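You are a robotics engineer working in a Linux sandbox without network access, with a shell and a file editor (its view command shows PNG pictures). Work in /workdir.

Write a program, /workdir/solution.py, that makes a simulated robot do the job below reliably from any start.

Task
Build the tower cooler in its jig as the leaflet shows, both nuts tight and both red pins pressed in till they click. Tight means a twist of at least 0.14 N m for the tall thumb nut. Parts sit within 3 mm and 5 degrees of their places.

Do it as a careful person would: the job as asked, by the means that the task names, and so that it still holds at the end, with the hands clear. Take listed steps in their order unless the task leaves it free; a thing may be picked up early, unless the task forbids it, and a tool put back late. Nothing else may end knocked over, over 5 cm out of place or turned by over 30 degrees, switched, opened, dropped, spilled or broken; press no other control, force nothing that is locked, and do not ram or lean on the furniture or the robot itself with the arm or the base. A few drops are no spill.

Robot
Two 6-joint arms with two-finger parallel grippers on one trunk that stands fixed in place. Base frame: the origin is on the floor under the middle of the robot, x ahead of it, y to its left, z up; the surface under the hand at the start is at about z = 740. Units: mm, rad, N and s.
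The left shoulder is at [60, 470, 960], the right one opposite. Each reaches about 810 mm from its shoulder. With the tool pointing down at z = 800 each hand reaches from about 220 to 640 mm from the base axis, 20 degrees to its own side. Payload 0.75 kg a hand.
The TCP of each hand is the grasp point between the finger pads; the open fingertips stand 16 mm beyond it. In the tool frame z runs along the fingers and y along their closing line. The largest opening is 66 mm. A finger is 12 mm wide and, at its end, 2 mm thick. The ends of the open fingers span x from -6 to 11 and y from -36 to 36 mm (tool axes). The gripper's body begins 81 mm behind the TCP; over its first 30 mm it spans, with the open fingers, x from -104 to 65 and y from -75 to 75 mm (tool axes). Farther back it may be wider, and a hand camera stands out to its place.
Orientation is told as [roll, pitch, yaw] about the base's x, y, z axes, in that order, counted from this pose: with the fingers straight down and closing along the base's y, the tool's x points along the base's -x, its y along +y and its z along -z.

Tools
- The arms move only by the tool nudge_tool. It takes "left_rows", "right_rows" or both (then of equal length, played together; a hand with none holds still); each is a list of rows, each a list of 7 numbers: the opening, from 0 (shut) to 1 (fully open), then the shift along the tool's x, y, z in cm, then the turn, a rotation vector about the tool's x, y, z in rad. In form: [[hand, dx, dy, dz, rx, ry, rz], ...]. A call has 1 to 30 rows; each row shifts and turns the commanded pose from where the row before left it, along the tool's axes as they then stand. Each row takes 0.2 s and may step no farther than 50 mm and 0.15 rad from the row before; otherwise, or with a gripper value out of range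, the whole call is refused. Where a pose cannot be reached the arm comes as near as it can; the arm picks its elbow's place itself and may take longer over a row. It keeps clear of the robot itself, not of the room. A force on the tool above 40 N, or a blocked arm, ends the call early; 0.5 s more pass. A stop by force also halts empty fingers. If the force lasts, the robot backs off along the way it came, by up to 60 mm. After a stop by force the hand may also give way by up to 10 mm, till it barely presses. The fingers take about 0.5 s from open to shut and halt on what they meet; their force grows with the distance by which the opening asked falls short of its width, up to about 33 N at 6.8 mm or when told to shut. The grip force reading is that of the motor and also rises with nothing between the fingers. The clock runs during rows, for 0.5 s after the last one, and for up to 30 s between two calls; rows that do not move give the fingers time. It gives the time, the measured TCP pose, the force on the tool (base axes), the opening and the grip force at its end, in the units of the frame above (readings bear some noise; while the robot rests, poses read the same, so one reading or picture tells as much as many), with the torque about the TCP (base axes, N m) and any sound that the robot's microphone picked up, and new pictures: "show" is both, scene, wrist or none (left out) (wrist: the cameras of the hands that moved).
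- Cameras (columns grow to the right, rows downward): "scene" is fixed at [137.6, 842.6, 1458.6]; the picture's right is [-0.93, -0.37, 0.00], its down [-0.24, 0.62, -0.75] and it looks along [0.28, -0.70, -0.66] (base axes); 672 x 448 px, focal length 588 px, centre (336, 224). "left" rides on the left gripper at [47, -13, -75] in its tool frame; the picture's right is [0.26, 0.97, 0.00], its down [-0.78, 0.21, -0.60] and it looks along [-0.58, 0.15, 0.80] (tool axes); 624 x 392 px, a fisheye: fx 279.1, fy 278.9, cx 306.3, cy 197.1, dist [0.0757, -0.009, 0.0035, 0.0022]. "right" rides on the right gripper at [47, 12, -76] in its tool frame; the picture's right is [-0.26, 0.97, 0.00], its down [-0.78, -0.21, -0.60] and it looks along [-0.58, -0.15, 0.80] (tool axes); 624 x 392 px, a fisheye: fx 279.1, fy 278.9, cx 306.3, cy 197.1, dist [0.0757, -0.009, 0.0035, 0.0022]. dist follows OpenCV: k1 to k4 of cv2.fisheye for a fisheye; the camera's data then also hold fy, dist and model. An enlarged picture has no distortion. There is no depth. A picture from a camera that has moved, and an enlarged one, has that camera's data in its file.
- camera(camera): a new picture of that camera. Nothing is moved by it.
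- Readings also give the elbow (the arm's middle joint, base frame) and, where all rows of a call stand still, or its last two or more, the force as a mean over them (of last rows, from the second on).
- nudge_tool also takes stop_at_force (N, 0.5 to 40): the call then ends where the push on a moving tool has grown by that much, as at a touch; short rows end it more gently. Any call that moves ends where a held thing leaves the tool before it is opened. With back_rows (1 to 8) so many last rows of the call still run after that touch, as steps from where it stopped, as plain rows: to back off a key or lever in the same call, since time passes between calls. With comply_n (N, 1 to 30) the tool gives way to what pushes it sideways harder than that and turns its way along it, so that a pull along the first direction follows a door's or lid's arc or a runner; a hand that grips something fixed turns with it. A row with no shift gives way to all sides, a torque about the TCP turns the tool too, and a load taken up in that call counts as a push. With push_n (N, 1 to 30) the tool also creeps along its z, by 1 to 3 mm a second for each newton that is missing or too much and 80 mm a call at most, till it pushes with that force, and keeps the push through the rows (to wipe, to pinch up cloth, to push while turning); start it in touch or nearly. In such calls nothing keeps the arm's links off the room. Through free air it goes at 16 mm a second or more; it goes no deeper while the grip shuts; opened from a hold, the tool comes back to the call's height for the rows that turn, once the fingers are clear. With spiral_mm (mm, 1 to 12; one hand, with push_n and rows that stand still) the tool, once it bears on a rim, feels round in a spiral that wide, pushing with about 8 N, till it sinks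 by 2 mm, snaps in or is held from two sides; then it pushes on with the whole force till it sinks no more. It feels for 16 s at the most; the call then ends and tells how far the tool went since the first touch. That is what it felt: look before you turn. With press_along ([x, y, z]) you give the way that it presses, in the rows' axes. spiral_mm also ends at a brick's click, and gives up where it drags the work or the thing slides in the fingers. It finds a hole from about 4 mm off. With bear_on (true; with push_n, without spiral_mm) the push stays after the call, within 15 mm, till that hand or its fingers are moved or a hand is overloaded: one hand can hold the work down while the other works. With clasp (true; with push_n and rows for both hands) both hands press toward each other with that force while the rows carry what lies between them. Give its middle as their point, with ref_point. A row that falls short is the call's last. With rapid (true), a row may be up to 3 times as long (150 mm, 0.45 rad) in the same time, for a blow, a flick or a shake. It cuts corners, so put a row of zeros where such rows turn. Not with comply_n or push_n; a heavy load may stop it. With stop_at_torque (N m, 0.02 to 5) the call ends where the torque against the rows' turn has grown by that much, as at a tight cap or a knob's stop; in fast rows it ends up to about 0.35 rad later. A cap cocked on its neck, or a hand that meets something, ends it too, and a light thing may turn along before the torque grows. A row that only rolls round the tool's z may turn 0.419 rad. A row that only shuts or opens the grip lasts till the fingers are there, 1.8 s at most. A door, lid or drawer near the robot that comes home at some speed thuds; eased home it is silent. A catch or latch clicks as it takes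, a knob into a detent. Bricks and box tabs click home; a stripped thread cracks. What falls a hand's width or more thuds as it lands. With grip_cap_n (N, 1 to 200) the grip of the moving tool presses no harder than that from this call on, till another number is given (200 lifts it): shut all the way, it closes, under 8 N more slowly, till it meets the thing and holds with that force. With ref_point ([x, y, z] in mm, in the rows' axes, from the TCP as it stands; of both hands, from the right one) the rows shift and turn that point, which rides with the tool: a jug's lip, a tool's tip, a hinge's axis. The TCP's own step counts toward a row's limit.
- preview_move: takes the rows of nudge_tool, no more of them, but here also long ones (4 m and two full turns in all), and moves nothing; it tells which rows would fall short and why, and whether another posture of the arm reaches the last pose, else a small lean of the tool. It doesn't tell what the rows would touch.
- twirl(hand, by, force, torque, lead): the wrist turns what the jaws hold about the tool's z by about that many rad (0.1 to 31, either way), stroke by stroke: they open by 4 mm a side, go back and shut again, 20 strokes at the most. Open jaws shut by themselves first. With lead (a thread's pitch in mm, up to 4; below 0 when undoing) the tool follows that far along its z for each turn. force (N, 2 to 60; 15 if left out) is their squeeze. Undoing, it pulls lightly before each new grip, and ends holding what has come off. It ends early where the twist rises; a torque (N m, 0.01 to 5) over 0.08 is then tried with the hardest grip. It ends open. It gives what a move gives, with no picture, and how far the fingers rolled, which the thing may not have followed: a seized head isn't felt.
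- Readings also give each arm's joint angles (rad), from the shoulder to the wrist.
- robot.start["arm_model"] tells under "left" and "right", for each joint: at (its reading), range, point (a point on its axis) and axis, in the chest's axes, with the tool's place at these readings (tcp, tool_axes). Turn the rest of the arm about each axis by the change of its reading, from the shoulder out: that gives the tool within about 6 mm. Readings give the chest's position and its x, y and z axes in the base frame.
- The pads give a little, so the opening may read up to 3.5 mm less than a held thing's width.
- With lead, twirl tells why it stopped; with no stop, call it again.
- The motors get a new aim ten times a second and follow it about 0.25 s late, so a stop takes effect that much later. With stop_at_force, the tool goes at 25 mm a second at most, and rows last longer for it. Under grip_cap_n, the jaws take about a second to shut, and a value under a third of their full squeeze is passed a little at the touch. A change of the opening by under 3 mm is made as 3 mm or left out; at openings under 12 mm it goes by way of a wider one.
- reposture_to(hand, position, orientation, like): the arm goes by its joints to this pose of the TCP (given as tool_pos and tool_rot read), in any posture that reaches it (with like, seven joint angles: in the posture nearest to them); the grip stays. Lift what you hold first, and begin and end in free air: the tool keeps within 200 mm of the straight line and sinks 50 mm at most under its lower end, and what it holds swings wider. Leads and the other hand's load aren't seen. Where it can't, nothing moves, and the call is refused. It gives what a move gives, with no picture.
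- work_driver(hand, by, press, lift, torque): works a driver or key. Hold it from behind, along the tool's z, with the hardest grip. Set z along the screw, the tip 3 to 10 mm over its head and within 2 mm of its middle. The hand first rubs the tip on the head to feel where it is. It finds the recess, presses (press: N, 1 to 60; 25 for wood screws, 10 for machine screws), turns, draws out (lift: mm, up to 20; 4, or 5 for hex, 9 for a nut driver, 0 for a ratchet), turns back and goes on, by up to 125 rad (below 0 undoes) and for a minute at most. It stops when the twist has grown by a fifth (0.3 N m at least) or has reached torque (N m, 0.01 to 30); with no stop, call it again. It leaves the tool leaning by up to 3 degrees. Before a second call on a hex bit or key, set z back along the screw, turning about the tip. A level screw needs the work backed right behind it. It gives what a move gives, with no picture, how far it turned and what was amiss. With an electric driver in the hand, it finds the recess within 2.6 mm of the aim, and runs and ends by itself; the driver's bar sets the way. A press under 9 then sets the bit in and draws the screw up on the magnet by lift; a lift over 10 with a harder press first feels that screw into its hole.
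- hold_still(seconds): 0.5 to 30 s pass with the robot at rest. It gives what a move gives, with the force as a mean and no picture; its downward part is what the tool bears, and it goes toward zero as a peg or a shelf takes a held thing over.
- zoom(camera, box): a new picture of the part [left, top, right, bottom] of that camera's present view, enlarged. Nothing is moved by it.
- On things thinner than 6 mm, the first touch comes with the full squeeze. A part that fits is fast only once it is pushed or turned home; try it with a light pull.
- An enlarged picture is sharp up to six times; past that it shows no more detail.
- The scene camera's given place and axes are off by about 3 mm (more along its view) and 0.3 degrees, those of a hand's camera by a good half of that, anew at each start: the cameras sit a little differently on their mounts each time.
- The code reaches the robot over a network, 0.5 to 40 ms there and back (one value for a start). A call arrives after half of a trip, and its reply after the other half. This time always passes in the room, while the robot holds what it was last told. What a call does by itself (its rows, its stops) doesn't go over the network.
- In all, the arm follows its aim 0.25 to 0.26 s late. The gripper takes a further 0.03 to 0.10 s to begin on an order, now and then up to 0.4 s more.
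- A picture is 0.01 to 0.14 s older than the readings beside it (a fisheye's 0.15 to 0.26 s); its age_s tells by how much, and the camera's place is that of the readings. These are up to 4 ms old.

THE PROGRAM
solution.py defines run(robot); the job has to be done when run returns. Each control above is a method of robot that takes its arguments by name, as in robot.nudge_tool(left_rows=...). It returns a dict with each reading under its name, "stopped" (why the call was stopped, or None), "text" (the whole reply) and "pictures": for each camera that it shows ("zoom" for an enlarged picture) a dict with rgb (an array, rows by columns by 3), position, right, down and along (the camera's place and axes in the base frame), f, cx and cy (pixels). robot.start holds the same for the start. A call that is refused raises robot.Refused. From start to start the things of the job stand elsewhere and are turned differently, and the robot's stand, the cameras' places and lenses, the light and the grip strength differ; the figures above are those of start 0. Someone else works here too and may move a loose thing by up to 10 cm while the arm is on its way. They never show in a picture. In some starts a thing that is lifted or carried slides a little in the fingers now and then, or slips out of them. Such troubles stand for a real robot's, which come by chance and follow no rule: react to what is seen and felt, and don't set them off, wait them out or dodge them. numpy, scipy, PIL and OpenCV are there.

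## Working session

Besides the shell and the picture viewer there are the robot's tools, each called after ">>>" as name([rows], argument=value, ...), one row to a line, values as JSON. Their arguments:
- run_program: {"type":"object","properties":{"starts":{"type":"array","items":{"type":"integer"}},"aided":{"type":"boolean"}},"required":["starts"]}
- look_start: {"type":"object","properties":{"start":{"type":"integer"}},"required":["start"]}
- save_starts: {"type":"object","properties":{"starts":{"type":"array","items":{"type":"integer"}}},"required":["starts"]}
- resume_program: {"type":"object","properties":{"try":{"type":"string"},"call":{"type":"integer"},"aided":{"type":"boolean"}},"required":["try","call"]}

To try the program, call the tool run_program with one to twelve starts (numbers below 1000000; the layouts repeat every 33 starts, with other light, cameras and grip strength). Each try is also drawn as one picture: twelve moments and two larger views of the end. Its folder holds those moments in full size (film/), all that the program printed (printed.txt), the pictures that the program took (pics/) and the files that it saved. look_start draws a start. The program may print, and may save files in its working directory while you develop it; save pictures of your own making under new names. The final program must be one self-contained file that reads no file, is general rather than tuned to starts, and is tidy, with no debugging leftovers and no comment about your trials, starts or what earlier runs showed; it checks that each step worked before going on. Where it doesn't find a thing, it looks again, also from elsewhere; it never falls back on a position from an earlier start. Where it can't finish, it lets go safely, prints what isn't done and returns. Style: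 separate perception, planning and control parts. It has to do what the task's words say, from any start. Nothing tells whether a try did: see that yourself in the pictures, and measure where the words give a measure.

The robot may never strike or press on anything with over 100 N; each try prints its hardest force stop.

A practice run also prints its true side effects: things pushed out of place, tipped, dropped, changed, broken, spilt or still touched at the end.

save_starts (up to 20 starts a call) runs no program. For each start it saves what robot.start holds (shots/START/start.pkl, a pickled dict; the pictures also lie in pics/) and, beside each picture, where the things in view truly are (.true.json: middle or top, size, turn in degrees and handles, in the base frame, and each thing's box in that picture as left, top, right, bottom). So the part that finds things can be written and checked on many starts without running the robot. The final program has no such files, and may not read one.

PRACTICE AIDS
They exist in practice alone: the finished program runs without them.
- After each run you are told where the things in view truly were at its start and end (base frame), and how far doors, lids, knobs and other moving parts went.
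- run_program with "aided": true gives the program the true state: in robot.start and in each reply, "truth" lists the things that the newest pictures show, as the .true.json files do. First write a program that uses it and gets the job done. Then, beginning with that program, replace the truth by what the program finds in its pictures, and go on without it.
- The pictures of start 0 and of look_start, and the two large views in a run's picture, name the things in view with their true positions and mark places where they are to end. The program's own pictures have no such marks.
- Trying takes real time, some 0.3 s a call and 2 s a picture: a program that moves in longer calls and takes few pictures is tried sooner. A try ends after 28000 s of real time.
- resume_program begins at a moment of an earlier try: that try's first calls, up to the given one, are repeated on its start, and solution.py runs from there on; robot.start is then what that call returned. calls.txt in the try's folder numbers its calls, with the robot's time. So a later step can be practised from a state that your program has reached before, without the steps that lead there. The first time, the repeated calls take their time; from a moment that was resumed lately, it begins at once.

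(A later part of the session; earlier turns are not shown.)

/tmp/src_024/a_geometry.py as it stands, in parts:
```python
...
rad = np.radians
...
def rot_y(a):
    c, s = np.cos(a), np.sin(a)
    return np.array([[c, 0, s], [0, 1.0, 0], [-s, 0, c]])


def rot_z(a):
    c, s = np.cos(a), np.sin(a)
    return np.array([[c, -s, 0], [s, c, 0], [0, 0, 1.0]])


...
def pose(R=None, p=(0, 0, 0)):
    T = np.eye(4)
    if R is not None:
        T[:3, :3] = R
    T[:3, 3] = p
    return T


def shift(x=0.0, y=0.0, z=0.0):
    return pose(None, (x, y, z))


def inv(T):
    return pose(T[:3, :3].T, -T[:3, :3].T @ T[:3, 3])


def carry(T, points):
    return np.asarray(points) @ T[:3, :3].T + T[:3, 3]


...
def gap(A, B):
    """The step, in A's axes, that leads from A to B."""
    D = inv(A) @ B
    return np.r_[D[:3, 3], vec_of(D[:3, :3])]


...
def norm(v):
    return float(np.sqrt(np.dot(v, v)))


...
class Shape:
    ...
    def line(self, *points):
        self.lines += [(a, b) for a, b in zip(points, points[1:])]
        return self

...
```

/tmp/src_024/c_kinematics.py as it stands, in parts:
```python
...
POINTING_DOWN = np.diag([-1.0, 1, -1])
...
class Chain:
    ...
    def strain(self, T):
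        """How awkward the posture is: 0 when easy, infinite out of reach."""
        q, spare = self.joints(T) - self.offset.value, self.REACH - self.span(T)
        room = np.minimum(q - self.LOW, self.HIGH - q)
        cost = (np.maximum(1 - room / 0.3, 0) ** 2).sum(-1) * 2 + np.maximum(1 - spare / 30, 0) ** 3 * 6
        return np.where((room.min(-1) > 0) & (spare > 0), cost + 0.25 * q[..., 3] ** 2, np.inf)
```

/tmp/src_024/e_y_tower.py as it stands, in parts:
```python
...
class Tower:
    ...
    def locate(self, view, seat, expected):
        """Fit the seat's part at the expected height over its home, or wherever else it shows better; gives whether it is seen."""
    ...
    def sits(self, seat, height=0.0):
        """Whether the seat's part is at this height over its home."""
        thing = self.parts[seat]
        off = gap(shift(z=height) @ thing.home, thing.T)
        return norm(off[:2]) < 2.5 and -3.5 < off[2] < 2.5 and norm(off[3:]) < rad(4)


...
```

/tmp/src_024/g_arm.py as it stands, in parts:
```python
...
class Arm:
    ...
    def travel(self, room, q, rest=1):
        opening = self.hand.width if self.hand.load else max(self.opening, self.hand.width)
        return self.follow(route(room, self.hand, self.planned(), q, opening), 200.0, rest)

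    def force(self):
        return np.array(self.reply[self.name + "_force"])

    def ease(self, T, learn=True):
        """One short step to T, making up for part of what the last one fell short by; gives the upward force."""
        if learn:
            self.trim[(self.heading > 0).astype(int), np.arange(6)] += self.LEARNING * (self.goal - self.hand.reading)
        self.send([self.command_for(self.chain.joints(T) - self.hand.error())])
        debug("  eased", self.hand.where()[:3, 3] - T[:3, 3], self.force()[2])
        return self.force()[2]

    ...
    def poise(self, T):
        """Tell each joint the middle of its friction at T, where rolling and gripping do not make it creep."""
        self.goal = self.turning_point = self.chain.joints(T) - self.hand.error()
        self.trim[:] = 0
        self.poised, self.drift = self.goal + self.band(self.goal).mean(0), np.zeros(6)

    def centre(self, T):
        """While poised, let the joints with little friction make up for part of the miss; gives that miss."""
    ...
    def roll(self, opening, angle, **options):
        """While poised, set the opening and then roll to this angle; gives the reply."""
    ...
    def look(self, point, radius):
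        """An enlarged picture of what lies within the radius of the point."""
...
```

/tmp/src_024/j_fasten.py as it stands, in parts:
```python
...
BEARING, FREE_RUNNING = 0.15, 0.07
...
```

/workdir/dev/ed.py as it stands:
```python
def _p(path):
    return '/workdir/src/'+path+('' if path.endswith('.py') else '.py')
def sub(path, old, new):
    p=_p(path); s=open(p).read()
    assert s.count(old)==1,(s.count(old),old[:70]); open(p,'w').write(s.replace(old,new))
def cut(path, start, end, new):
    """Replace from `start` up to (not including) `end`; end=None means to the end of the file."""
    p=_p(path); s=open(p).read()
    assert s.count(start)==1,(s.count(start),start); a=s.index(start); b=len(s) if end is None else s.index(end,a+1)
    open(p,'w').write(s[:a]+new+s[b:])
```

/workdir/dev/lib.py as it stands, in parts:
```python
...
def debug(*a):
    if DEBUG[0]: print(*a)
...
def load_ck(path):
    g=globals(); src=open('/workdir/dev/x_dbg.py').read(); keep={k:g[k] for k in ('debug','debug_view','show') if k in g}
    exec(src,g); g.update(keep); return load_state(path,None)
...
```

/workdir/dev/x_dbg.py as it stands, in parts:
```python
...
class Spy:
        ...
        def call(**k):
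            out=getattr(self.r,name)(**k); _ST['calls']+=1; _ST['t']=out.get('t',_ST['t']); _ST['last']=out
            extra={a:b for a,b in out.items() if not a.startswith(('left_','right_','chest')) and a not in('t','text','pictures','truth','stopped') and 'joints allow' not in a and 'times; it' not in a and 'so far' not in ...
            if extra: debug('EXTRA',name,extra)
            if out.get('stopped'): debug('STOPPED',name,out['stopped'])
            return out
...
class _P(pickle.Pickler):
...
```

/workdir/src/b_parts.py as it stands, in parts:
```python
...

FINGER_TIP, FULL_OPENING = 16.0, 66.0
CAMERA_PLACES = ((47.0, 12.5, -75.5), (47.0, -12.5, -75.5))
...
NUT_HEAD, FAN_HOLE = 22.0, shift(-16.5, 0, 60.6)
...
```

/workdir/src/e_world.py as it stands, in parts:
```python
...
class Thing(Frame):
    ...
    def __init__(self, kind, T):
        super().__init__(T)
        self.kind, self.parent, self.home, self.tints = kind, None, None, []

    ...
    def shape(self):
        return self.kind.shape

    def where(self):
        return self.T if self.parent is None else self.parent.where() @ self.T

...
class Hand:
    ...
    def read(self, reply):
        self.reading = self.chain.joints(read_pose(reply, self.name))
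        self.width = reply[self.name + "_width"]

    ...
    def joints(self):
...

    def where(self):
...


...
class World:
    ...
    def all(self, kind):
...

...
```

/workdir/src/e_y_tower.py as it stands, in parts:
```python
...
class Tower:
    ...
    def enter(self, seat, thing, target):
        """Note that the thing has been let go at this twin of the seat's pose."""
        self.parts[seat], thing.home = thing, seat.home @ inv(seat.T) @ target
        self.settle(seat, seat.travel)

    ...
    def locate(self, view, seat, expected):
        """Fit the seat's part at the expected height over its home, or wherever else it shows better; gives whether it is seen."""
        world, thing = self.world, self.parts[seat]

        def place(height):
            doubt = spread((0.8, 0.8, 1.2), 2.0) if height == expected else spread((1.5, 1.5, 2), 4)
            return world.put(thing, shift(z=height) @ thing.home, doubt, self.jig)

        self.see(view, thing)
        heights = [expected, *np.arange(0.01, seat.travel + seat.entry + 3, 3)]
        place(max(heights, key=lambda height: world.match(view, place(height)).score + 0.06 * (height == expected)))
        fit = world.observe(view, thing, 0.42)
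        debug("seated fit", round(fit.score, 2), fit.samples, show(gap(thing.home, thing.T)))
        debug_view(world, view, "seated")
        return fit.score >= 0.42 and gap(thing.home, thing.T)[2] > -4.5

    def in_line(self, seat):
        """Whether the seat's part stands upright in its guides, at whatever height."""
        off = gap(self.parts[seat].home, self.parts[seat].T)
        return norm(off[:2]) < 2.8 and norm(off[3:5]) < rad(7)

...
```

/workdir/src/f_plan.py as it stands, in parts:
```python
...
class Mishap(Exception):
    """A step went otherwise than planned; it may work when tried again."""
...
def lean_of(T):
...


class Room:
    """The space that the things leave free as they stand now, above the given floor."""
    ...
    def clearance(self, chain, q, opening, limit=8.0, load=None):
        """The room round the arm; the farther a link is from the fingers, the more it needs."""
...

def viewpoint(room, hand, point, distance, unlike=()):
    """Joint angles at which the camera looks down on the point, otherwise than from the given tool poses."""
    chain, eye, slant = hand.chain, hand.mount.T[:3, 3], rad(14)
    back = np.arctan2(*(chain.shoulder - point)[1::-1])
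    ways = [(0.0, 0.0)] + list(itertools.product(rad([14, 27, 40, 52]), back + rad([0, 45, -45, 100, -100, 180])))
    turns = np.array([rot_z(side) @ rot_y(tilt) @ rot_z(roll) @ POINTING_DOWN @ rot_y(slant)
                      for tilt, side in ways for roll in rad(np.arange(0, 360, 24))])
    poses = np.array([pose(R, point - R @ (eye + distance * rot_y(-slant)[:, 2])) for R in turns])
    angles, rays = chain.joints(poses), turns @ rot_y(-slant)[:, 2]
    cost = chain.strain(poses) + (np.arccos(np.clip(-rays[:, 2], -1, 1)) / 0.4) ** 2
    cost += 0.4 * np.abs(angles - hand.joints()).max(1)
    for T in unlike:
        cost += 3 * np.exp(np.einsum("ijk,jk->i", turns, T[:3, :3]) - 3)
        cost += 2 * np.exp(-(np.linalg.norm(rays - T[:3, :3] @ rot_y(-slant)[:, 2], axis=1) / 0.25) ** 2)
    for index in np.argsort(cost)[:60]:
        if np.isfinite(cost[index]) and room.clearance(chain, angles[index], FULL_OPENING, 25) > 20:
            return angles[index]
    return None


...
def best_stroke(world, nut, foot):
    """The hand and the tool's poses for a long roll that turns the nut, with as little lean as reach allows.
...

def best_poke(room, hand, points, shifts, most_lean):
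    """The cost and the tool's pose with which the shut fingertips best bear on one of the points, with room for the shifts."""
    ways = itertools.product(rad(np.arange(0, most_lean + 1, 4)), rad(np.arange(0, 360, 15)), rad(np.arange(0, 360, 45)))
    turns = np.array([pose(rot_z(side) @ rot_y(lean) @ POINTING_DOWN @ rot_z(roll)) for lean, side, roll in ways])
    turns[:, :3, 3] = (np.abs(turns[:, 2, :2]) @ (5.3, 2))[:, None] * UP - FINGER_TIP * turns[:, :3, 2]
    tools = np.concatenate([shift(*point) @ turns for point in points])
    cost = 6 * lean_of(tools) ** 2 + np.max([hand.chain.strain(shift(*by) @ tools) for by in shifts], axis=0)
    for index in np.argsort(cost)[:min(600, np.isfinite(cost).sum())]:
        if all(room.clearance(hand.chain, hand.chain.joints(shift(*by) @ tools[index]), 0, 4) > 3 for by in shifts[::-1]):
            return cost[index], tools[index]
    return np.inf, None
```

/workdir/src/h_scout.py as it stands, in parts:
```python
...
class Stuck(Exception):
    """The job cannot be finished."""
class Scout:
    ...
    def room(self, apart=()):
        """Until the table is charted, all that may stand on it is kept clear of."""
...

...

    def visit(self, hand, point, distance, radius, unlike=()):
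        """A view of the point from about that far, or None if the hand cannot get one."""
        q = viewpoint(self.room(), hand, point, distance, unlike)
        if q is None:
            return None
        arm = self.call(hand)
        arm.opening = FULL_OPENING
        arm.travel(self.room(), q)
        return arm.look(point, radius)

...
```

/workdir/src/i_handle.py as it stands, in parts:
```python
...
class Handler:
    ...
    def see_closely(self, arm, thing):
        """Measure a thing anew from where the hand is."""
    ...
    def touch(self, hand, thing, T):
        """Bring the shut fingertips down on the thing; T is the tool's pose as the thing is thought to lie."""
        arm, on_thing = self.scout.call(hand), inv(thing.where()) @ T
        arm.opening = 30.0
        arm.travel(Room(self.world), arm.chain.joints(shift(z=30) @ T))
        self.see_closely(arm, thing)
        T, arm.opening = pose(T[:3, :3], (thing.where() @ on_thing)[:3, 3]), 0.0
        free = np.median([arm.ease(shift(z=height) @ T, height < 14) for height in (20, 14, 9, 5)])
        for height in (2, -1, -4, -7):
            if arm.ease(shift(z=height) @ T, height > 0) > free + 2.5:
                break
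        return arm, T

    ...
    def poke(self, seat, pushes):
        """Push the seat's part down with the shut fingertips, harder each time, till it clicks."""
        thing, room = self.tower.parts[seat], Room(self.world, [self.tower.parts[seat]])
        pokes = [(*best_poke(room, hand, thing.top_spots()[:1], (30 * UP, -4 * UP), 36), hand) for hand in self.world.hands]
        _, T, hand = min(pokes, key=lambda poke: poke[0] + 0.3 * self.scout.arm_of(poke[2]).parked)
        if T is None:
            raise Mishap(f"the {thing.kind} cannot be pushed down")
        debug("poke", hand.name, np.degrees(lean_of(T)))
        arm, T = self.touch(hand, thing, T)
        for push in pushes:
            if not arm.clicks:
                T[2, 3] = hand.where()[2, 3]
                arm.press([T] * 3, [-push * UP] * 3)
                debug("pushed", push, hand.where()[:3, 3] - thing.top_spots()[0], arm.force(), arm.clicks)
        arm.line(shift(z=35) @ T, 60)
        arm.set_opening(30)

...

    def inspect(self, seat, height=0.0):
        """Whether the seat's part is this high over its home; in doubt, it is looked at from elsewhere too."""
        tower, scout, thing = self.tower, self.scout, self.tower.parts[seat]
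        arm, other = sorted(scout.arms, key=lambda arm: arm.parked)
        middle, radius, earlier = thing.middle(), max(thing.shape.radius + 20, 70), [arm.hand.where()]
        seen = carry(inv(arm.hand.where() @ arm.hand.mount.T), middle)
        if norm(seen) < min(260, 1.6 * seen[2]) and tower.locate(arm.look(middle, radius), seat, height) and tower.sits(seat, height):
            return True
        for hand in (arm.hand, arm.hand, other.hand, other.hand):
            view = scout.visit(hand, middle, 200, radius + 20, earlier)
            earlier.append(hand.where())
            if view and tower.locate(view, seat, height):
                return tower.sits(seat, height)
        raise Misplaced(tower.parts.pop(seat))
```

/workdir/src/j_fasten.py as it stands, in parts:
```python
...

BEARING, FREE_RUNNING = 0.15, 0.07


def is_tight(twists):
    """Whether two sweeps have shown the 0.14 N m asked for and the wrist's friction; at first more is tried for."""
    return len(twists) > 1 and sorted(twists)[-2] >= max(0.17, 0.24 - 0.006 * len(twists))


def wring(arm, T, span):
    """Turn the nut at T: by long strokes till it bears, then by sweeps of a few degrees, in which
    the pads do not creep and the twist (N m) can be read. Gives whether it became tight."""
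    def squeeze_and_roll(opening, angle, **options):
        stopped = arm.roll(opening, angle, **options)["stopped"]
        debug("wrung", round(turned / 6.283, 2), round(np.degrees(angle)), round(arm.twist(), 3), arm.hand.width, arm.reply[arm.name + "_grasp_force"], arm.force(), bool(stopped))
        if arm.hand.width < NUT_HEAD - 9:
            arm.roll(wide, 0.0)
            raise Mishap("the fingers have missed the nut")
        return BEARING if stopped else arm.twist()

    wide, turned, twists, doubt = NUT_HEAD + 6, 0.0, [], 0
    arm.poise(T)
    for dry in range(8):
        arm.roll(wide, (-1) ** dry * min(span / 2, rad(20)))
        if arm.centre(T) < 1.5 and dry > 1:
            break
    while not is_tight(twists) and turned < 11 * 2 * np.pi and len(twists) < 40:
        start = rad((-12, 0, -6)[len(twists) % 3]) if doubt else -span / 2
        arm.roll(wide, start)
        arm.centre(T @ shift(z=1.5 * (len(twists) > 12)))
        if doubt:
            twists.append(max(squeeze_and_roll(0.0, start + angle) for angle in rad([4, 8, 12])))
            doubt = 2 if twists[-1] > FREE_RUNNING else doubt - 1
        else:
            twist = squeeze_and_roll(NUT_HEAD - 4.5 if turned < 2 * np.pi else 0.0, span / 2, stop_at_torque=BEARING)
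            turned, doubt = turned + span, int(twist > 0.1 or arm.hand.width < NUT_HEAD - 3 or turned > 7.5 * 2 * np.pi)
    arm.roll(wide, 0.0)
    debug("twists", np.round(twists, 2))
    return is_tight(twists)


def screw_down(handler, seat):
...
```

```bash
cd /workdir; cat src/k_job.py dev/x_run1.py dev/x_dbg.py dev/build.py
```

```text
# =====================================================================================
# The job, step by step
# =====================================================================================

class Job:
    def __init__(self, robot):
        self.robot, self.world, self.to_do, self.done = robot, World(robot.start), leaflet_steps(), []
        self.arms = [Arm(robot, self.world, hand) for hand in self.world.hands]
        self.scout = Scout(self.world, self.arms)
        self.planner = Planner(self.world, self.scout.table)
        self.tower = self.handler = self.seat = self.trouble = None

    def persist(self, action, *args, tries=8):
        """Do the action; after a mishap, find out how things stand and do it again."""
        self.trouble = None
        for _ in range(tries):
            try:
                if self.trouble:
                    self.recover()
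                return action(*args)
            except (Mishap, self.robot.Refused) as trouble:
                print(f"{trouble}; trying again")
                debug("TROUBLE", repr(trouble))
                self.trouble = trouble
        raise Stuck(str(self.trouble))

    def recover(self):
        """Free the hands, and find what has gone astray."""
        astray = [self.trouble.thing] if isinstance(self.trouble, Misplaced) else []
        for arm in self.arms:
            if arm.parked or self.handler is None:
                continue
            load = arm.hand.load
            arm.reposture(arm.hand.reading)
            if load and not arm.holds():
                astray += self.account_for(load)
            self.handler.rise_clear(arm)
            if arm.hand.load:
                self.handler.lay_down(arm, load, self.planner.resting_poses(Room(self.world), load, load.middle()))
        for thing in astray:
            self.scout.find_again(thing)

    def account_for(self, thing):
        """A part that has slipped is looked for in its seat if it was over it; else it is astray."""
        seat, T = self.seat or self.to_do[0], inv(self.tower.jig.T) @ thing.where()
        target = min(seat.T @ seat.kind.twins, key=lambda twin: norm(gap(twin, T)[3:]))
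        if thing.kind is seat.kind and norm((T - target)[:2, 3]) < 4:
            self.tower.enter(seat, thing, target)
            return []
        self.world.forget(thing)
        return [thing]

    def loose(self, kind):
        """The parts of the kind that are still to be built in; one that is stuck in the jig comes first."""
        things = [thing for thing in self.world.all(kind) if thing not in self.tower.parts.values()]
        return [thing for thing in things if thing.parent is self.tower.jig] or things

    def make_way(self):
        """Move the parts that the growing tower would shut in to where they can be reached."""
        for index, seat in enumerate(self.to_do):
            if self.to_do[index - 1].kind is not seat.kind:
                for thing in self.loose(seat.kind):
                    move = self.planner.rescue(thing, seat, self.to_do[:index])
                    if move:
                        debug("RESCUE", thing.kind, thing.middle(), move.hand.name, move.target[:3, 3])
                        arm = self.scout.call(move.hand)
                        self.handler.pick(arm, thing, move.grip)
                        self.handler.lay_down(arm, thing, [move.target])

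    def fetch(self, seat):
        """Get a part for the seat into a grip in which it can be seated."""
        for _ in range(8):
            if not self.scout.seek(seat.kind, sum(other.kind is seat.kind for other in self.tower.parts) + 1):
                raise Stuck(f"no {seat.kind} was found")
            thing, move, direct = self.planner.choose(self.loose(seat.kind), seat)
            if move is None:
                self.handler.drag(thing)
                continue
            debug("MOVE", thing.kind, thing.middle(), move.hand.name, "direct" if direct else "relay", round(move.cost, 1), "lean", np.degrees(lean_of(thing.where() @ move.grip.T)).round(), np.degrees(lean_of(move.grip.T)).round())
            arm = self.scout.call(move.hand)
            self.handler.pick(arm, thing, move.grip)
            if direct:
                return arm, thing
            self.handler.lay_down(arm, thing, [move.target])
        raise Stuck(f"the {seat.kind} could not be brought within reach")

    def fit_part(self, seat):
        """Seat the part unless it is there, check it, and fasten it if it is a nut or a pin."""
        handler, tower, self.seat = self.handler, self.tower, seat
        if seat not in tower.parts:
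            handler.seat_part(*self.fetch(seat), seat)
        sits = handler.inspect(seat, seat.travel)
        if not sits and not seat.travel and tower.in_line(seat):
            handler.poke(seat, (4, 7))
            sits = handler.inspect(seat)
        if not sits and not (seat.travel and tower.in_line(seat)):
            tower.parts.pop(seat)
            raise Mishap(f"the {seat.kind} does not sit in its place")
        if seat.travel:
            (screw_down if seat.kind is NUT else press_home)(handler, seat)
            if not handler.inspect(seat) and gap(tower.parts[seat].home, tower.parts[seat].T)[2] > 4.5:
                raise Mishap(f"the {seat.kind} has not gone down")
        tower.settle(seat)

    def take_step(self, seat):
        """Fit a part, after checking the loose ones that it will shut in, and after a mishap the last one too."""
        if seat not in self.tower.parts:
            for other in self.done:
                if not other.travel and (seat.covers(other) or self.trouble and other is self.done[-1]):
                    self.fit_part(other)
        self.fit_part(seat)

    def prepare(self):
        self.persist(self.scout.survey, tries=4)
        self.tower = Tower(self.world)
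        self.handler = Handler(self.scout, self.planner, self.tower)
        self.persist(self.make_way)

    def build(self):
        self.prepare()
        while self.to_do:
            self.advance()

    def advance(self):
        for arm in self.arms:
            arm.clicks = 0
        self.persist(self.take_step, self.to_do[0])
        self.done.append(self.to_do.pop(0))

    def withdraw(self):
        """Put down what is still held, and take both hands away."""
        for arm in self.arms:
            try:
                if arm.hand.load:
                    self.trouble = None
                    self.recover()
                self.scout.park(arm)
            except (Mishap, Stuck, self.robot.Refused) as trouble:
                print(trouble)
def run(robot):
    robot=Spy(robot); job,fresh=begin(robot)
    try:
        if fresh:
            job.prepare()
            for h in job.world.hands: debug(h.name,np.degrees(h.offset.value),show(gap(h.given_mount,h.mount.T)))
        while job.to_do:
            checkpoint(job)
            job.advance()
            peek(job,'done',job.tower.jig.T[:3,3]+(0,0,70),110)
        checkpoint(job)
    except Exception as e:
        debug(traceback.format_exc()); print(repr(e), 'at step', 19-len(job.to_do))
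    try: job.withdraw()
    except Exception as e: debug(traceback.format_exc()); print(repr(e))
    finish()
import pickle, time, os, sys, traceback
np.set_printoptions(precision=2,suppress=True,linewidth=200)
_LOG=[None]; _ST=dict(calls=0,t=0.0,views=0,job=None,t0=time.time())
def debug(*a):
    if _LOG[0] is None: _LOG[0]=open('log.txt','w',buffering=1)
    print('[%d %.0f]'%(_ST['calls'],_ST['t']),*a,file=_LOG[0])
def show(d): return np.r_[d[:3],np.degrees(d[3:])].round(1)
def debug_view(world,v,tag):
    im=(255*(v.rgb/255.)**.7).astype('u1'); shown=[]
    for t in world.things:
        if t.kind is LEAFLET or (isinstance(t.parent,Hand) and t.parent is not v.hand): continue
        T=world.expect(v,t)[0]
        m=carry(T,t.shape.middle)
        if m[2]<0 or np.abs(v.pixels(m)-312).max()>312+t.shape.radius*v.f/max(m[2],20): continue
        shown.append((t.kind.name,T,'held' if t.parent is v.hand else t.parent and t.parent.kind.name))
        P,uv,n=edge_samples(v,t.shape,T,world.in_front(v,t.shape,T,(t,)),count=500,pitch=5)
        for x,y in uv.round().astype(int): im[y:y+2,x:x+1]=(0,255,0) if t.parent is v.hand else (255,0,255)
    cv2.putText(im,'%d %s'%(_ST['calls'],tag),(4,16),0,.6,(255,255,0),2)
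    os.makedirs('ov',exist_ok=True); _ST['views']+=1
    cv2.imwrite('ov/%04d_%s%d.jpg'%(_ST['calls'],tag,_ST['views']%10),im[...,::-1],[1,92])
    os.makedirs('raw',exist_ok=True)
    pickle.dump(dict(jpg=cv2.imencode('.jpg',v.rgb[...,::-1],[1,95])[1],f=v.f,centre=v.centre,at=v.at,things=shown,screens=[T for _,T,_ in v.screens],hand=v.hand.name,mount=v.hand.mount.T),open('raw/%04d_%s%d.pkl'%(_ST['calls'],tag,_ST['views']%10),'wb'))
class Spy:
    def __init__(self,robot): self.r=robot; self.start=robot.start; self.Refused=robot.Refused
    def __getattr__(self,name):
        def call(**k):
            out=getattr(self.r,name)(**k); _ST['calls']+=1; _ST['t']=out.get('t',_ST['t']); _ST['last']=out
            extra={a:b for a,b in out.items() if not a.startswith(('left_','right_','chest')) and a not in('t','text','pictures','truth','stopped') and 'joints allow' not in a and 'times; it' not in a and 'so far' not in a}
            if extra: debug('EXTRA',name,extra)
            if out.get('stopped'): debug('STOPPED',name,out['stopped'])
            return out
        return call
_KINDS={k.name:k for k in FIXTURES+PARTS}
class _P(pickle.Pickler):
    def persistent_id(self,o):
        if isinstance(o,Spy): return ('robot',)
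        if isinstance(o,Kind): return ('kind',o.name)
        if isinstance(o,type) and o.__name__ in globals() and globals()[o.__name__] is o and o.__module__==Kind.__module__: return ('class',o.__name__)
        for k in _KINDS.values():
            if o is k.shape: return ('shape',k.name)
    def reducer_override(self,o):
        c=type(o)
        if not isinstance(o,type) and c.__module__==Kind.__module__ and c is not Kind and hasattr(o,'__dict__') and not callable(o):
            return object.__new__,(c,),o.__dict__
        return NotImplemented
def save_state(job,name):
    for a in job.arms: a.reply={k:v for k,v in a.reply.items() if k not in('pictures','truth','arm_model')}
    with open(name,'wb') as f: _P(f).dump((job,_ST['calls']))
def load_state(name,robot):
    class U(pickle.Unpickler):
        def persistent_load(self,p): return robot if p[0]=='robot' else _KINDS[p[1]] if p[0]=='kind' else _KINDS[p[1]].shape if p[0]=='shape' else globals()[p[1]]
    job,_ST['calls']=U(open(name,'rb')).load()
    for h in job.world.hands: h.chain.offset=h.offset
    return job
def checkpoint(job):
    n=19-len(job.to_do); save_state(job,'ck_%02d.pkl'%n); debug('CHECKPOINT',n,'call',_ST['calls'],'cpu %.0f'%time.process_time(),'wall %.0f'%(time.time()-_ST['t0']))

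_ARM=[]
def debug_arm(a):
    _ARM.append((_ST['calls'],a.name,a.command.copy(),a.goal.copy(),a.hand.reading.copy(),a.heading.copy(),a.trailing(a.goal),a.reply[a.name+'_force'],a.reply[a.name+'_torque'],a.hand.load and a.hand.load.kind.name))
def upgrade(job):
    new=leaflet_steps(); n=19-len(job.to_do)
    job.tower.parts={next(q for q in new if q.kind is s.kind and norm((q.home-s.home)[:3,3])<2):t for s,t in job.tower.parts.items()}
    job.to_do,job.done,job.seat,job.trouble=new[n:],new[:n],None,None
    for t in job.world.things: t.__dict__.setdefault('tints',[])
    for a in job.arms: a.clicks=0
def begin(robot):
    """A fresh job, or the one named in resume.txt when the robot's clock has run."""
    if robot.start.get('t',0)>1:
        job=load_state(open('/workdir/resume.txt').read().strip(),robot); debug('RESUMED',len(job.to_do)); upgrade(job)
        for a in job.arms: a.reply=dict(a.reply,**robot.start)
        if not hasattr(job,'scene_lens'): job.scene_lens=pickle.load(open('/workdir/shots/%s/start.pkl'%open('/workdir/resume.txt').read().split('start')[1].split('/')[0],'rb'))['pictures']['scene']
        return job,False
    job=Job(robot); job.scene_lens={k:v for k,v in robot.start['pictures']['scene'].items() if k!='rgb'}
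    return job,True
def finish():
    pickle.dump(_ARM,open('arm.pkl','wb'))

def peek(job,tag,point,radius=60):
    import json
    lens=job.scene_lens
    C=camera_pose(lens); m=carry(inv(C),point); uv=m[:2]/m[2]*lens['f']+(lens['cx'],lens['cy']); h=radius*lens['f']/m[2]
    im=job.robot.zoom(camera='scene',box=[float(v) for v in (uv[0]-h,uv[1]-h,uv[0]+h,uv[1]+h)])['pictures']['zoom']['rgb']
    im=(255*(im/255.)**.8).astype('u1'); cv2.putText(im,'%d %s'%(_ST['calls'],tag),(4,16),0,.6,(255,255,0),2)
    os.makedirs('ov',exist_ok=True); cv2.imwrite('ov/%04d_peek.jpg'%_ST['calls'],im[...,::-1],[1,92])
"""build.py [driver.py]: concatenate src/*.py (and a dev driver) into solution.py"""
import glob, sys
text = ''.join(open(f).read() for f in sorted(glob.glob('/workdir/src/*.py')))
for f in sys.argv[1:]: text += '\n\n' + open('/workdir/dev/' + f).read()
compile(text, 'solution.py', 'exec')
open('/workdir/solution.py', 'w').write(text)
print(len(text.splitlines()), 'lines')
```

```bash
cd /workdir; cat dev/wr; for s in 2 5 10 16 0 17; do echo == $s; grep "screw\|stroke\|twists" runs/024_start$s/log.txt; done; dev/wr 024 2 | tail -75 | cut -c1-110
```

```text
#!/bin/bash
# wr run start : compact nut-turning log
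/workdir/dev/lg $1 $2 | awk '/screw |stroke |TROUBLE|seated fit|CHECKPOINT [567] /{if(on||/screw |CHECKPOINT 5/){on=1; printf "\n%s\n",$0}} /CHECKPOINT 7 /{exit} /wrung/{printf "%s:%s%s/%s ", $4, ($5>6?"L":""), $6,$7 ($NF=="True"?"!":"")}' | grep -v '^$' | fold -w 220
== 2
[249 316] stroke 25.5 580 2 24.0
[249 316] screw right 160.0 0.18744548948115106
[308 443] twists [0.27 0.28]
[437 590] stroke 29.5 587 2 12.763967136321973
[437 590] screw right 70.0 10.936384823830277
[623 790] twists [0.1  0.12 0.13 0.09 0.07 0.09 0.09 0.1  0.09 0.08 0.11 0.08 0.08 0.1  0.11 0.13 0.07 0.1  0.12 0.1  0.15 0.07 0.1  0.09 0.08 0.11 0.07 0.1  0.09 0.1  0.08 0.08 0.1  0.09 0.13 0.09 0.09 0.08 0.13
[628 794] stroke 29.5 587 2 12.763967136321973
[628 794] screw right 70.0 10.925209119630347
[811 985] twists [0.12 0.1  0.09 0.06 0.1  0.1  0.08 0.11 0.1  0.1  0.1  0.09 0.09 0.11 0.12 0.1  0.13 0.1  0.12 0.12 0.1  0.12 0.11 0.09 0.13 0.1  0.11 0.08 0.14 0.08 0.1  0.1  0.1  0.12 0.09 0.07 0.12 0.1  0.1
[816 989] stroke 29.5 587 2 12.763967136321973
[816 989] screw right 70.0 10.924445836253136
[953 1128] twists [0.13 0.1  0.1  0.09 0.09 0.08 0.1  0.1  0.11 0.08 0.08 0.09 0.07 0.1  0.11 0.11 0.1  0.1  0.1  0.13 0.14 0.11 0.09 0.09 0.11 0.12 0.1  0.16 0.27 0.21]
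== 5
[216 242] stroke 25.5 580 2 24.0
[216 242] screw right 160.0 0.2985979103900671
[270 363] stroke 25.5 580 2 24.0
[270 363] screw right 160.0 0.30161100925527295
[293 390] twists [0.28 0.27]
[385 525] stroke 29.5 587 1 3.7861477406398745
[385 525] screw right 25.0 20.14705302288417
[449 598] twists [0.15 0.12 0.18 0.09 0.15 0.2  0.17 0.14 0.15 0.2 ]
== 10
[243 316] stroke 25.5 580 2 23.91703377288768
[243 316] screw right 165.0 1.1155831437304795
[326 475] twists [0.2  0.12 0.19 0.18 0.14 0.16 0.24]
[377 538] stroke 29.5 587 2 4.668298003112985
[377 538] screw right 29.999999999999996 19.100034990447718
[425 597] twists [0.13 0.21 0.13 0.16 0.21 0.15]
== 16
[255 303] stroke 25.5 580 2 22.46373560390196
[256 310] screw left 165.0 9.085930529857864
[360 483] twists [0.1  0.07 0.06 0.1  0.09 0.07 0.06 0.04 0.06 0.06 0.33 0.31]
[572 1084] stroke 31 597 -0.5 3.0655896816813883
[572 1084] screw left 25.0 26.11931643900353
[607 1125] twists [0.12 0.21 0.24 0.16 0.42]
== 0
[220 267] stroke 25.5 580 2 24.0
[220 267] screw left 160.0 0.08611483501287266
[298 417] twists [0.09 0.05 0.05 0.05 0.27 0.4 ]
[361 509] stroke 29.5 587 2 13.675679074630686
[361 509] screw left 75.0 10.910209375917052
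[480 702] twists [0.03 0.01 0.05 0.02 0.05 0.03 0.03 0.01 0.04 0.05 0.23 0.24]
== 17
[260 310] stroke 25.5 580 2 24.0
[261 316] screw left 160.0 0.03132677281144276
[336 457] twists [0.25 0.14 0.15 0.21 0.18 0.22]
[389 520] stroke 25.5 580 2 22.0
[389 520] screw left 110.0 0.03338005217875413
[453 651] twists [0.22 0.25 0.24]
[196 240] CHECKPOINT 5 call 196 cpu 27 wall 302
[198 245] TROUBLE Misplaced('the thumb nut is not where it was')
[205 259] seated fit 0.58 500 [ 0.6 0.4 1.3 -0.8 -0.9 0.1]
[211 267] TROUBLE Mishap('the right arm was stopped: out of reach')
[215 274] seated fit 0.69 500 [ 0.3 1.3 -0.2 1.1 -0.5 0.2]
[220 283] TROUBLE Mishap('the right arm was stopped: out of reach')
[224 290] seated fit 0.69 500 [ 0.3 1.3 -0.2 1.1 -0.5 0.1]
[249 316] seated fit 0.68 233 [-0.1 0.2 7. 0.2 0.2 -0.5]
[249 316] stroke 25.5 580 2 24.0
[249 316] screw right 160.0 0.18744548948115106
0.0:L0.041/20.7 0.33:L0.031/20.7 0.67:L0.014/20.7 1.0:L0.021/20.6 1.33:L0.035/20.6 1.67:L0.014/20.6 2.0:L0.002
:L0.021/20.6 4.67:L0.028/20.6 5.0:L0.008/20.6 5.33:L0.05/20.6 5.67:L0.058/20.6 6.0:L0.021/20.4! 6.33:0.084/20.
[311 446] seated fit 0.55 191 [ 1.1 -0.7 -0.4 -0.8 -0.3 -0.2]
[312 446] CHECKPOINT 6 call 312 cpu 35 wall 542
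[384 532] TROUBLE Mishap('the thumb nut would not go into its seat')
[437 590] seated fit 0.64 230 [ 0.4 -0.2 5.5 -0.1 1.2 -0.2]
[437 590] stroke 29.5 587 2 12.763967136321973
[437 590] screw right 70.0 10.936384823830277
0.0:L0.012/21.4 0.19:L0.049/21.8 0.39:L0.047/22.1 0.58:L0.07/21.9 0.78:L0.07/21.9 0.97:L0.074/21.8 1.17:L0.121
.088/21.2 1.36:0.134/21.2 1.36:0.12/21.2 1.36:0.09/20.7 1.36:0.063/20.7 1.36:0.077/20.7 1.36:0.07/21.1 1.36:L0
6:0.077/20.6 1.36:0.097/20.9 1.36:L0.08/21.1 1.36:L0.087/21.1 1.36:0.082/21.2 1.36:0.088/21.2 1.36:0.066/21.2 
.1 1.36:0.072/21.2 1.36:0.042/21.2 1.36:0.06/20.9 1.36:0.076/21.1 1.36:0.067/21.1 1.36:0.078/21.2 1.36:L0.071/
/21.1 1.36:0.069/21.2 1.36:L0.072/21.2 1.36:L0.026/21.2 1.36:0.053/20.7 1.36:0.074/20.6 1.36:0.097/20.6 1.36:0
36:0.149/20.9 1.36:0.087/20.9 1.36:0.066/20.9 1.36:0.057/21.1 1.36:0.031/21.1 1.36:0.04/21.2 1.36:L0.101/21.2 
7 1.36:0.113/20.7 1.36:L0.043/20.7 1.36:L0.042/20.7 1.36:0.047/21.2 1.36:0.036/21.2 1.36:0.067/21.2 1.36:0.084
.102/21.2 1.36:0.067/21.1 1.36:0.077/20.7 1.36:0.048/20.7 1.36:0.076/20.9 1.36:0.077/20.9 1.36:L0.061/20.9 1.3
.36:0.127/21.2 1.36:L0.109/21.2 1.36:L0.112/21.4 1.36:0.068/21.1 1.36:0.091/21.1 1.36:0.073/21.1 1.36:0.074/21
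3/20.9 1.36:0.126/21.1 1.36:0.055/21.1 1.36:0.097/21.1 1.36:0.058/21.2 
[625 792] TROUBLE Mishap('the nut has not become tight')
[628 794] seated fit 0.67 225 [ 0.7 0.5 5.5 0.4 0.7 -0.5]
[628 794] stroke 29.5 587 2 12.763967136321973
[628 794] screw right 70.0 10.925209119630347
0.0:L0.048/21.8 0.19:L0.055/21.9 0.39:L0.08/21.9 0.58:L0.074/21.9 0.78:L0.107/22.3 0.97:0.124/20.6 0.97:0.08/2
9/21.2 0.97:0.057/20.7 0.97:0.038/20.7 0.97:0.037/20.7 0.97:0.042/20.9 0.97:L0.104/20.9 0.97:L0.086/21.1 0.97:
7:L0.086/21.1 0.97:L0.109/21.2 0.97:0.025/20.6 0.97:0.097/20.6 0.97:0.05/20.6 0.97:0.077/21.1 0.97:0.085/21.2 
0.6 0.97:0.063/21.1 0.97:0.083/21.1 0.97:0.089/21.2 0.97:0.102/21.2 0.97:L0.104/21.4 0.97:L0.11/21.4 0.97:0.11
1/21.2 0.97:L0.063/21.2 0.97:0.085/21.2 0.97:0.052/21.4 0.97:0.1/21.4 0.97:0.09/20.6 0.97:0.1/20.7 0.97:0.123/
/20.7 0.97:0.099/20.7 0.97:0.115/20.7 0.97:0.105/20.9 0.97:L0.104/21.1 0.97:L0.107/21.1 0.97:0.088/21.2 0.97:0
7:L0.064/21.1 0.97:0.107/21.2 0.97:0.057/21.2 0.97:0.098/21.2 0.97:0.076/21.1 0.97:0.073/21.1 0.97:0.049/21.2 
1.1 0.97:0.1/21.1 0.97:0.044/21.2 0.97:0.1/21.4 0.97:L0.06/21.4 0.97:L0.1/21.4 0.97:0.066/20.7 0.97:0.093/20.7
21.2 0.97:0.071/20.9 0.97:0.053/21.1 0.97:0.06/21.1 0.97:0.117/20.9 0.97:0.074/21.1 0.97:0.056/21.1 0.97:0.099
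104/20.7 0.97:0.061/20.7 
[813 988] TROUBLE Mishap('the nut has not become tight')
[816 989] seated fit 0.61 226 [ 0. 0.7 4.4 0. 0.4 -1.3]
[816 989] stroke 29.5 587 2 12.763967136321973
[816 989] screw right 70.0 10.924445836253136
0.0:L0.035/21.6 0.19:L0.101/21.6 0.39:0.059/21.1 0.39:0.041/21.1 0.39:0.126/21.1 0.39:0.099/21.1 0.39:L0.081/2
1/20.7 0.39:0.093/20.7 0.39:L0.081/20.9 0.39:L0.035/20.9 0.39:0.052/21.2 0.39:0.079/21.2 0.39:0.078/21.2 0.39:
.39:0.075/21.2 0.39:0.106/21.2 0.39:0.084/20.7 0.39:0.044/20.9 0.39:0.054/20.9 0.39:0.079/20.9 0.39:L0.066/20.
1.1 0.39:0.067/21.1 0.39:L0.07/21.1 0.39:L0.095/21.2 0.39:0.092/21.1 0.39:0.075/21.1 0.39:0.114/21.1 0.39:0.05
.101/20.7 0.39:0.06/20.7 0.39:0.048/21.1 0.39:0.098/21.2 0.39:0.075/21.2 0.39:0.068/21.4 0.39:L0.117/21.4 0.39
.39:0.066/21.2 0.39:L0.081/21.2 0.39:L0.091/21.2 0.39:0.091/21.1 0.39:0.083/21.2 0.39:0.07/21.2 0.39:0.107/20.
/21.2 0.39:0.083/21.2 0.39:0.104/20.6 0.39:0.131/20.7 0.39:0.161/20.7 0.39:0.195/20.9 0.39:L0.226/21.1 0.39:L0
[956 1130] seated fit 0.59 192 [ 0.4 0.2 -0.7 0.2 1.3 -1.2]
[957 1130] CHECKPOINT 7 call 957 cpu 54 wall 1629
```

```bash
cd /workdir/dev; cat > /tmp/e2.py <<'EOF'
from ed import *
# ---- side views
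sub('f_plan','''def viewpoint(room, hand, point, distance, unlike=()):
    """Joint angles at which the camera looks down on the point, otherwise than from the given tool poses."""''',
'''def viewpoint(room, hand, point, distance, unlike=(), aslant=0.0):
    """Joint angles at which the camera looks down on the point about so far aslant, otherwise than from the given tool poses."""''')
sub('f_plan',"(np.arccos(np.clip(-rays[:, 2], -1, 1)) / 0.4) ** 2","((np.arccos(np.clip(-rays[:, 2], -1, 1)) - aslant) / (0.25 if aslant else 0.4)) ** 2")
sub('h_scout',"def visit(self, hand, point, distance, radius, unlike=()):","def visit(self, hand, point, distance, radius, unlike=(), aslant=0.0):")
sub('h_scout',"viewpoint(self.room(), hand, point, distance, unlike)","viewpoint(self.room(), hand, point, distance, unlike, aslant)")
cut('i_handle','    def inspect(self, seat, height=0.0):','        for hand in (arm.hand, arm.hand','''    def inspect(self, seat, height=0.0, aslant=0.0):
        """Whether the seat's part is this high over its home; in doubt, or to see it aslant, the camera goes elsewhere."""
        tower, scout, thing = self.tower, self.scout, self.tower.parts[seat]
        arm, other = sorted(scout.arms, key=lambda arm: arm.parked)
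        middle, radius, earlier = thing.middle(), max(thing.shape.radius + 20, 70), [arm.hand.where()]
        seen = carry(inv(arm.hand.where() @ arm.hand.mount.T), middle)
        in_view = not aslant and norm(seen) < min(260, 1.6 * seen[2])
        if in_view and tower.locate(arm.look(middle, radius), seat, height) and tower.sits(seat, height):
            return True
''')
sub('i_handle',"view = scout.visit(hand, middle, 200, radius + 20, earlier)","view = scout.visit(hand, middle, 200, radius + 20, earlier, aslant)")
sub('e_y_tower','''        self.parts[seat], thing.home = thing, seat.home @ inv(seat.T) @ target
''','''        self.parts[seat], thing.home, thing.to_go = thing, seat.home @ inv(seat.T) @ target, seat.travel
''')
sub('e_world',"self.kind, self.parent, self.home, self.tints = kind, None, None, []","self.kind, self.parent, self.home, self.to_go, self.tints = kind, None, None, 0.0, []")
sub('e_y_tower','''    def in_line(self, seat):''','''    def height(self, seat):
        """How high the seat's part is over its home."""
        return gap(self.parts[seat].home, self.parts[seat].T)[2]

    def in_line(self, seat):''')
sub('e_y_tower',"return fit.score >= 0.42 and gap(thing.home, thing.T)[2] > -4.5","return fit.score >= 0.42 and self.height(seat) > -4.5")
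sub('k_job','''            if not handler.inspect(seat) and gap(tower.parts[seat].home, tower.parts[seat].T)[2] > 4.5:
                raise Mishap(f"the {seat.kind} has not gone down")
''','')
cut('j_fasten','BEARING, FREE_RUNNING = 0.15, 0.07',None,'''BEARING, FREE_RUNNING = 0.15, 0.07
THREAD_PITCH = 1.0


def is_tight(twists):
    """Whether two sweeps have shown the 0.14 N m asked for and the wrist's friction; at first more is tried for."""
    return len(twists) > 1 and sorted(twists)[-2] >= max(0.17, 0.24 - 0.006 * len(twists))


def wring(arm, nut, T, span):
    """Turn the nut from T: by long strokes till it bears, then by sweeps of a few degrees, in which
    the pads do not creep and the twist (N m) can be read. Gives whether it became tight.

    The pads of a leaning hand rub on a free nut too. That is taken off the twist till the nut must have come down."""
    def squeeze_and_roll(opening, start, end, **options):
        stopped = arm.roll(opening, end, **options)["stopped"]
        debug("wrung", round(nut.to_go, 2), round(np.degrees(end - start)), round(arm.twist(), 3), arm.hand.width, arm.reply[arm.name + "_grasp_force"], arm.force(), bool(stopped))
        if arm.hand.width < NUT_HEAD - 9:
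            arm.roll(wide, 0.0)
            raise Mishap("the fingers have missed the nut")
        nut.to_go -= 0 if stopped else THREAD_PITCH * 0.95 * np.cos(lean_of(T)) * (end - start) / (2 * np.pi)
        return BEARING if stopped else arm.twist() - rubbing

    wide, twists, doubt, first = NUT_HEAD + 6, [], 0, nut.to_go
    arm.poise(T)
    for dry in range(8):
        arm.roll(wide, (-1) ** dry * min(span / 2, rad(20)))
        if arm.centre(T) < 1.5 and dry > 1:
            break
    while not is_tight(twists) and nut.to_go > min(first, 0) - 4.5 and len(twists) < 70:
        rubbing = 0.45 * np.sin(lean_of(T)) * np.clip(nut.to_go + 1.5, 0, 1)
        start = rad((-12, 0, -6)[len(twists) % 3]) if doubt else -span / 2
        arm.roll(wide, start)
        arm.centre(T @ shift(z=1.5 * (len(twists) > 12)))
        if doubt:
            twists.append(max(squeeze_and_roll(0.0, start + angle, start + angle + rad(4)) for angle in rad([0, 4, 8])))
            doubt = 2 if twists[-1] > FREE_RUNNING else doubt - 1
            twists = twists if doubt or nut.to_go < 0.5 else []
        else:
            opening = NUT_HEAD - 4.5 if nut.to_go > first - 1 > 3 else 0.0
            twist = squeeze_and_roll(opening, start, span / 2, stop_at_torque=BEARING + rubbing)
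            doubt = int(twist > 0.1 or arm.hand.width < NUT_HEAD - 3 or nut.to_go < -1.2)
    arm.roll(wide, 0.0)
    debug("twists", round(nut.to_go, 2), np.round(twists, 2))
    return is_tight(twists)


def turn_nut(handler, seat):
    """Set the fingers round the nut, turn it till it feels tight, and take them off again."""
    world, jig, nut = handler.world, handler.jig, handler.tower.parts[seat]
    hand, tools = best_stroke(world, nut, (jig.T @ seat.home)[:3, 3])
    if hand is None:
        raise Stuck("there is no room to turn a nut")
    span = rad(5) * (len(tools) - 1)
    middle, arm = inv(jig.T) @ tools[0] @ pose(rot_z(span / 2)), handler.scout.call(hand)
    debug("screw", hand.name, np.degrees(span), np.degrees(lean_of(middle)))
    arm.opening = NUT_HEAD + 6
    arm.travel(Room(world), arm.chain.joints(jig.T @ middle @ shift(z=-38)))
    handler.see_closely(arm, nut)
    middle = shift(*np.clip((nut.T - nut.home)[:2, 3], -1, 1)) @ middle
    for back in (26, 18, 11, 6, 2, 0):
        arm.ease(jig.T @ middle @ shift(z=-back), back < 18)
    tight = wring(arm, nut, jig.T @ middle, min(span, rad(120)))
    arm.line(hand.where() @ shift(z=-35), 60)
    arm.line(shift(z=10) @ hand.where(), 60, rest=1)
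    if not tight:
        raise Mishap("the nut has not become tight")


def screw_down(handler, seat):
    """Tighten the nut that stands on its stud, and see from the side that it has come down."""
    for allowed in (1.3, 2.5, 4.0):
        turn_nut(handler, seat)
        handler.inspect(seat, aslant=rad(48))
        debug("nut height", handler.tower.height(seat))
        if handler.tower.height(seat) < allowed:
            return
        handler.tower.parts[seat].to_go = handler.tower.height(seat)
    raise Mishap("the nut has not come down")


def press_home(handler, seat):
    """Press the pin that stands in its hole till it clicks, and see that it is down."""
    if not any(arm.clicks for arm in handler.scout.arms):
        handler.poke(seat, (8, 14, 20, 25, 29, 33))
    if not any(arm.clicks for arm in handler.scout.arms):
        raise Mishap("the pin has not clicked")
    if not handler.inspect(seat) and handler.tower.height(seat) > 4.5:
        raise Mishap("the pin has not gone down")
''')
# ---- poking
cut('f_plan','def best_poke(',None,'''def best_poke(room, hand, points, shifts, most_lean):
    """The cost and the tool's pose with which the fingertips' lowest edge best bears on one of the points, with room for the shifts."""
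    ways = itertools.product(rad(np.arange(0, most_lean + 1, 4)), rad(np.arange(0, 360, 15)), rad(np.arange(0, 360, 45)))
    turns = np.array([pose(rot_z(side) @ rot_y(lean) @ POINTING_DOWN @ rot_z(roll)) for lean, side, roll in ways])
    edges = np.c_[-np.tanh(turns[:, 2, :2] / 0.12) * (4.5, POKING_OPENING / 2 + 1), np.full(len(turns), FINGER_TIP)]
    turns[:, :3, 3] = -np.einsum("ijk,ik->ij", turns[:, :3, :3], edges)
    tools = np.concatenate([shift(*point) @ turns for point in points])
    cost = 6 * lean_of(tools) ** 2 + 12 * tools[:, 2, 1] ** 2 + np.max([hand.chain.strain(shift(*by) @ tools) for by in shifts], axis=0)
    for index in np.argsort(cost)[:min(600, np.isfinite(cost).sum())]:
        if all(room.clearance(hand.chain, hand.chain.joints(shift(*by) @ tools[index]), POKING_OPENING, 4) > 3 for by in shifts[::-1]):
            return cost[index], tools[index]
    return np.inf, None
''')
sub('b_parts',"FINGER_TIP, FULL_OPENING = 16.0, 66.0","FINGER_TIP, FULL_OPENING, POKING_OPENING = 16.0, 66.0, 4.0")
sub('i_handle',"(thing.where() @ on_thing)[:3, 3]), 0.0","(thing.where() @ on_thing)[:3, 3]), POKING_OPENING")
sub('i_handle','"""Bring the shut fingertips down','"""Bring the nearly shut fingertips down')
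sub('i_handle','down with the shut fingertips, harder','down with the fingertips, harder')
EOF
PYTHONPATH=. python3 /tmp/e2.py && python3 - <<'EOF'
s=open('/workdir/dev/x_dbg.py').read()
s=s.replace("    with open(name,'wb') as f: _P(f).dump","    job.trouble=None\n    with open(name,'wb') as f: _P(f).dump")
s=s.replace("t.__dict__.setdefault('tints',[])","t.__dict__.setdefault('tints',[]); t.__dict__.setdefault('to_go',0.)")
open('/workdir/dev/x_dbg.py','w').write(s)
EOF
python3 build.py x_dbg.py x_run1.py; python3 names.py; cat lib.py | head -60; cat r8.py
```

```text
2721 lines
once: ['__getattr__', '__repr__', 'build', 'persistent_id', 'persistent_load', 'reducer_override']
attr? ['append', 'min']
import glob, os, pickle, sys, time
os.environ['OPENBLAS_NUM_THREADS']='1'
for _f in sorted(glob.glob('/workdir/src/*.py')): exec(compile(open(_f).read(),_f,'exec'))
np.set_printoptions(precision=2,suppress=True,linewidth=200)
def mont(ims,n,fn,scale=1):
    H=max(i.shape[0] for i in ims); W=max(i.shape[1] for i in ims)
    ims=[np.pad(i,((0,H-i.shape[0]),(0,W-i.shape[1]),(0,0))) for i in ims]
    while len(ims)%n: ims.append(ims[0]*0)
    m=np.vstack([np.hstack(ims[i:i+n]) for i in range(0,len(ims),n)])
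    if scale!=1: m=cv2.resize(m,None,fx=scale,fy=scale,interpolation=cv2.INTER_AREA if scale<1 else cv2.INTER_CUBIC)
    cv2.imwrite(fn,m[...,::-1])
def gam(im,g=0.6): return (255*(im/255.)**g).astype('u1')
def campose(p): 
    R=np.array([p['right'],p['down'],p['along']]).T; u,_,v=np.linalg.svd(R); return pose(u@v,p['position'])
def draw(im,view,shape,T,others=(),col=(255,0,255),k=1):
    P,uv,n=edge_samples(view,shape,T,others,count=1500,pitch=4/k)
    for u in (uv+.5)*k-.5:
        x,y=int(round(u[0])),int(round(u[1])); im[y,x]=col
    return im
def load5(s): return pickle.load(open(f'/workdir/runs/005_start{s}/data.pkl','rb'))
DEBUG=[0]
def debug(*a):
    if DEBUG[0]: print(*a)
def mkview(world,rec):
    tag,h,reading,width,pic=rec[:5]
    hand=[x for x in world.hands if x.name==h][0]
    v=View(pic,None); v.hand,v.reading=hand,reading
    v.screens=[(shape,inv(hand.mount.T)@T,2.0) for shape,T in fingers_at(width)]
    world.aim_view(v); return v
def overlay(world,v,things=None):
    im=gam(v.rgb,.7).copy()
    for t in things or world.things:
        if isinstance(t.parent,Hand) and t.parent is not v.hand: continue
        T=world.expect(v,t)[0]
        try: draw(im,v,t.shape,T,world.in_front(v,t.shape,T,(t,)))
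        except Exception as e: pass
    return im
def load_ck(path):
    g=globals(); src=open('/workdir/dev/x_dbg.py').read(); keep={k:g[k] for k in ('debug','debug_view','show') if k in g}
    exec(src,g); g.update(keep); return load_state(path,None)
def plot(panels,n=3,fn='/workdir/v/m.png',W=430,H=300):
    """panels: (title,[(xs,ys,colour[,line])...][,xlim,ylim])"""
    ims=[]; C=dict(r=(220,0,0),g=(0,150,0),b=(0,0,230),k=(0,0,0),m=(200,0,200),o=(255,140,0),c=(0,170,170))
    for p in panels:
        im=np.full((H,W,3),255,'u1'); X=np.concatenate([np.asarray(s[0],float) for s in p[1]]); Y=np.concatenate([np.asarray(s[1],float) for s in p[1]])
        xl=p[2] if len(p)>2 and p[2] else (X.min(),X.max()+1e-9); yl=p[3] if len(p)>3 and p[3] else (Y.min(),Y.max()+1e-9)
        f=lambda x,y:(int(40+(x-xl[0])/(xl[1]-xl[0])*(W-50)),int(H-22-(y-yl[0])/(yl[1]-yl[0])*(H-42)))
        for lim,hor in((xl,0),(yl,1)):
            st=10**np.floor(np.log10((lim[1]-lim[0])/3)); st*=5 if (lim[1]-lim[0])/st>20 else 2 if (lim[1]-lim[0])/st>9 else 1
            for v in np.arange(np.ceil(lim[0]/st)*st,lim[1],st):
                a,b=(f(xl[0],v),f(xl[1],v)) if hor else (f(v,yl[0]),f(v,yl[1])); cv2.line(im,a,b,(225,225,225))
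                cv2.putText(im,'%g'%round(v,6),(2,a[1]+4) if hor else (a[0]-10,H-6),0,.38,(0,0,0))
        for s in p[1]:
            pts=[f(x,y) for x,y in zip(s[0],s[1]) if np.isfinite(x+y)]
            for q in pts: cv2.circle(im,q,1 if len(pts)>150 else 2,C[s[2]],-1)
            if len(s)>3: cv2.polylines(im,[np.array(pts)],False,C[s[2]])
        cv2.putText(im,p[0],(50,14),0,.5,(0,0,0)); ims.append(im)
    mont(ims,n,fn)
KINDS={k.name:k for k in FIXTURES+PARTS}
def load_raw(path):
exec(open('/workdir/dev/lib.py').read())
import json
DEBUG[0]=1
start=pickle.load(open('/workdir/shots/8/start.pkl','rb'))
ims=[]
for n in ('006','008','011'):
    world=World(start); hand=world.hands[0]
    pic=json.load(open(f'/workdir/runs/024_start8/pics/{n}_zoom.json')); pic['rgb']=cv2.imread(f'/workdir/runs/024_start8/pics/{n}_zoom.png')[...,::-1].copy()
    v=View(pic,None); v.hand,v.reading=hand,hand.chain.joints(camera_pose(pic)@inv(hand.given_mount))
    v.screens=[(shape,inv(hand.mount.T)@T,2.0) for shape,T in fingers_at(66)]
    hand.reading=v.reading; world.aim_view(v)
    f=Finder(world,v); print(n); add_missing(world,[f],[JIG]); print([t.T[:3,3] for t in world.things])
    ims.append(overlay(world,v))
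    if world.things:
        room=Room(world,(),TABLE+125)
        print(viewpoint(room,hand,world.things[0].middle(),280,[hand.where()]))
mont(ims,3,'/workdir/v/m.png',.7)
```

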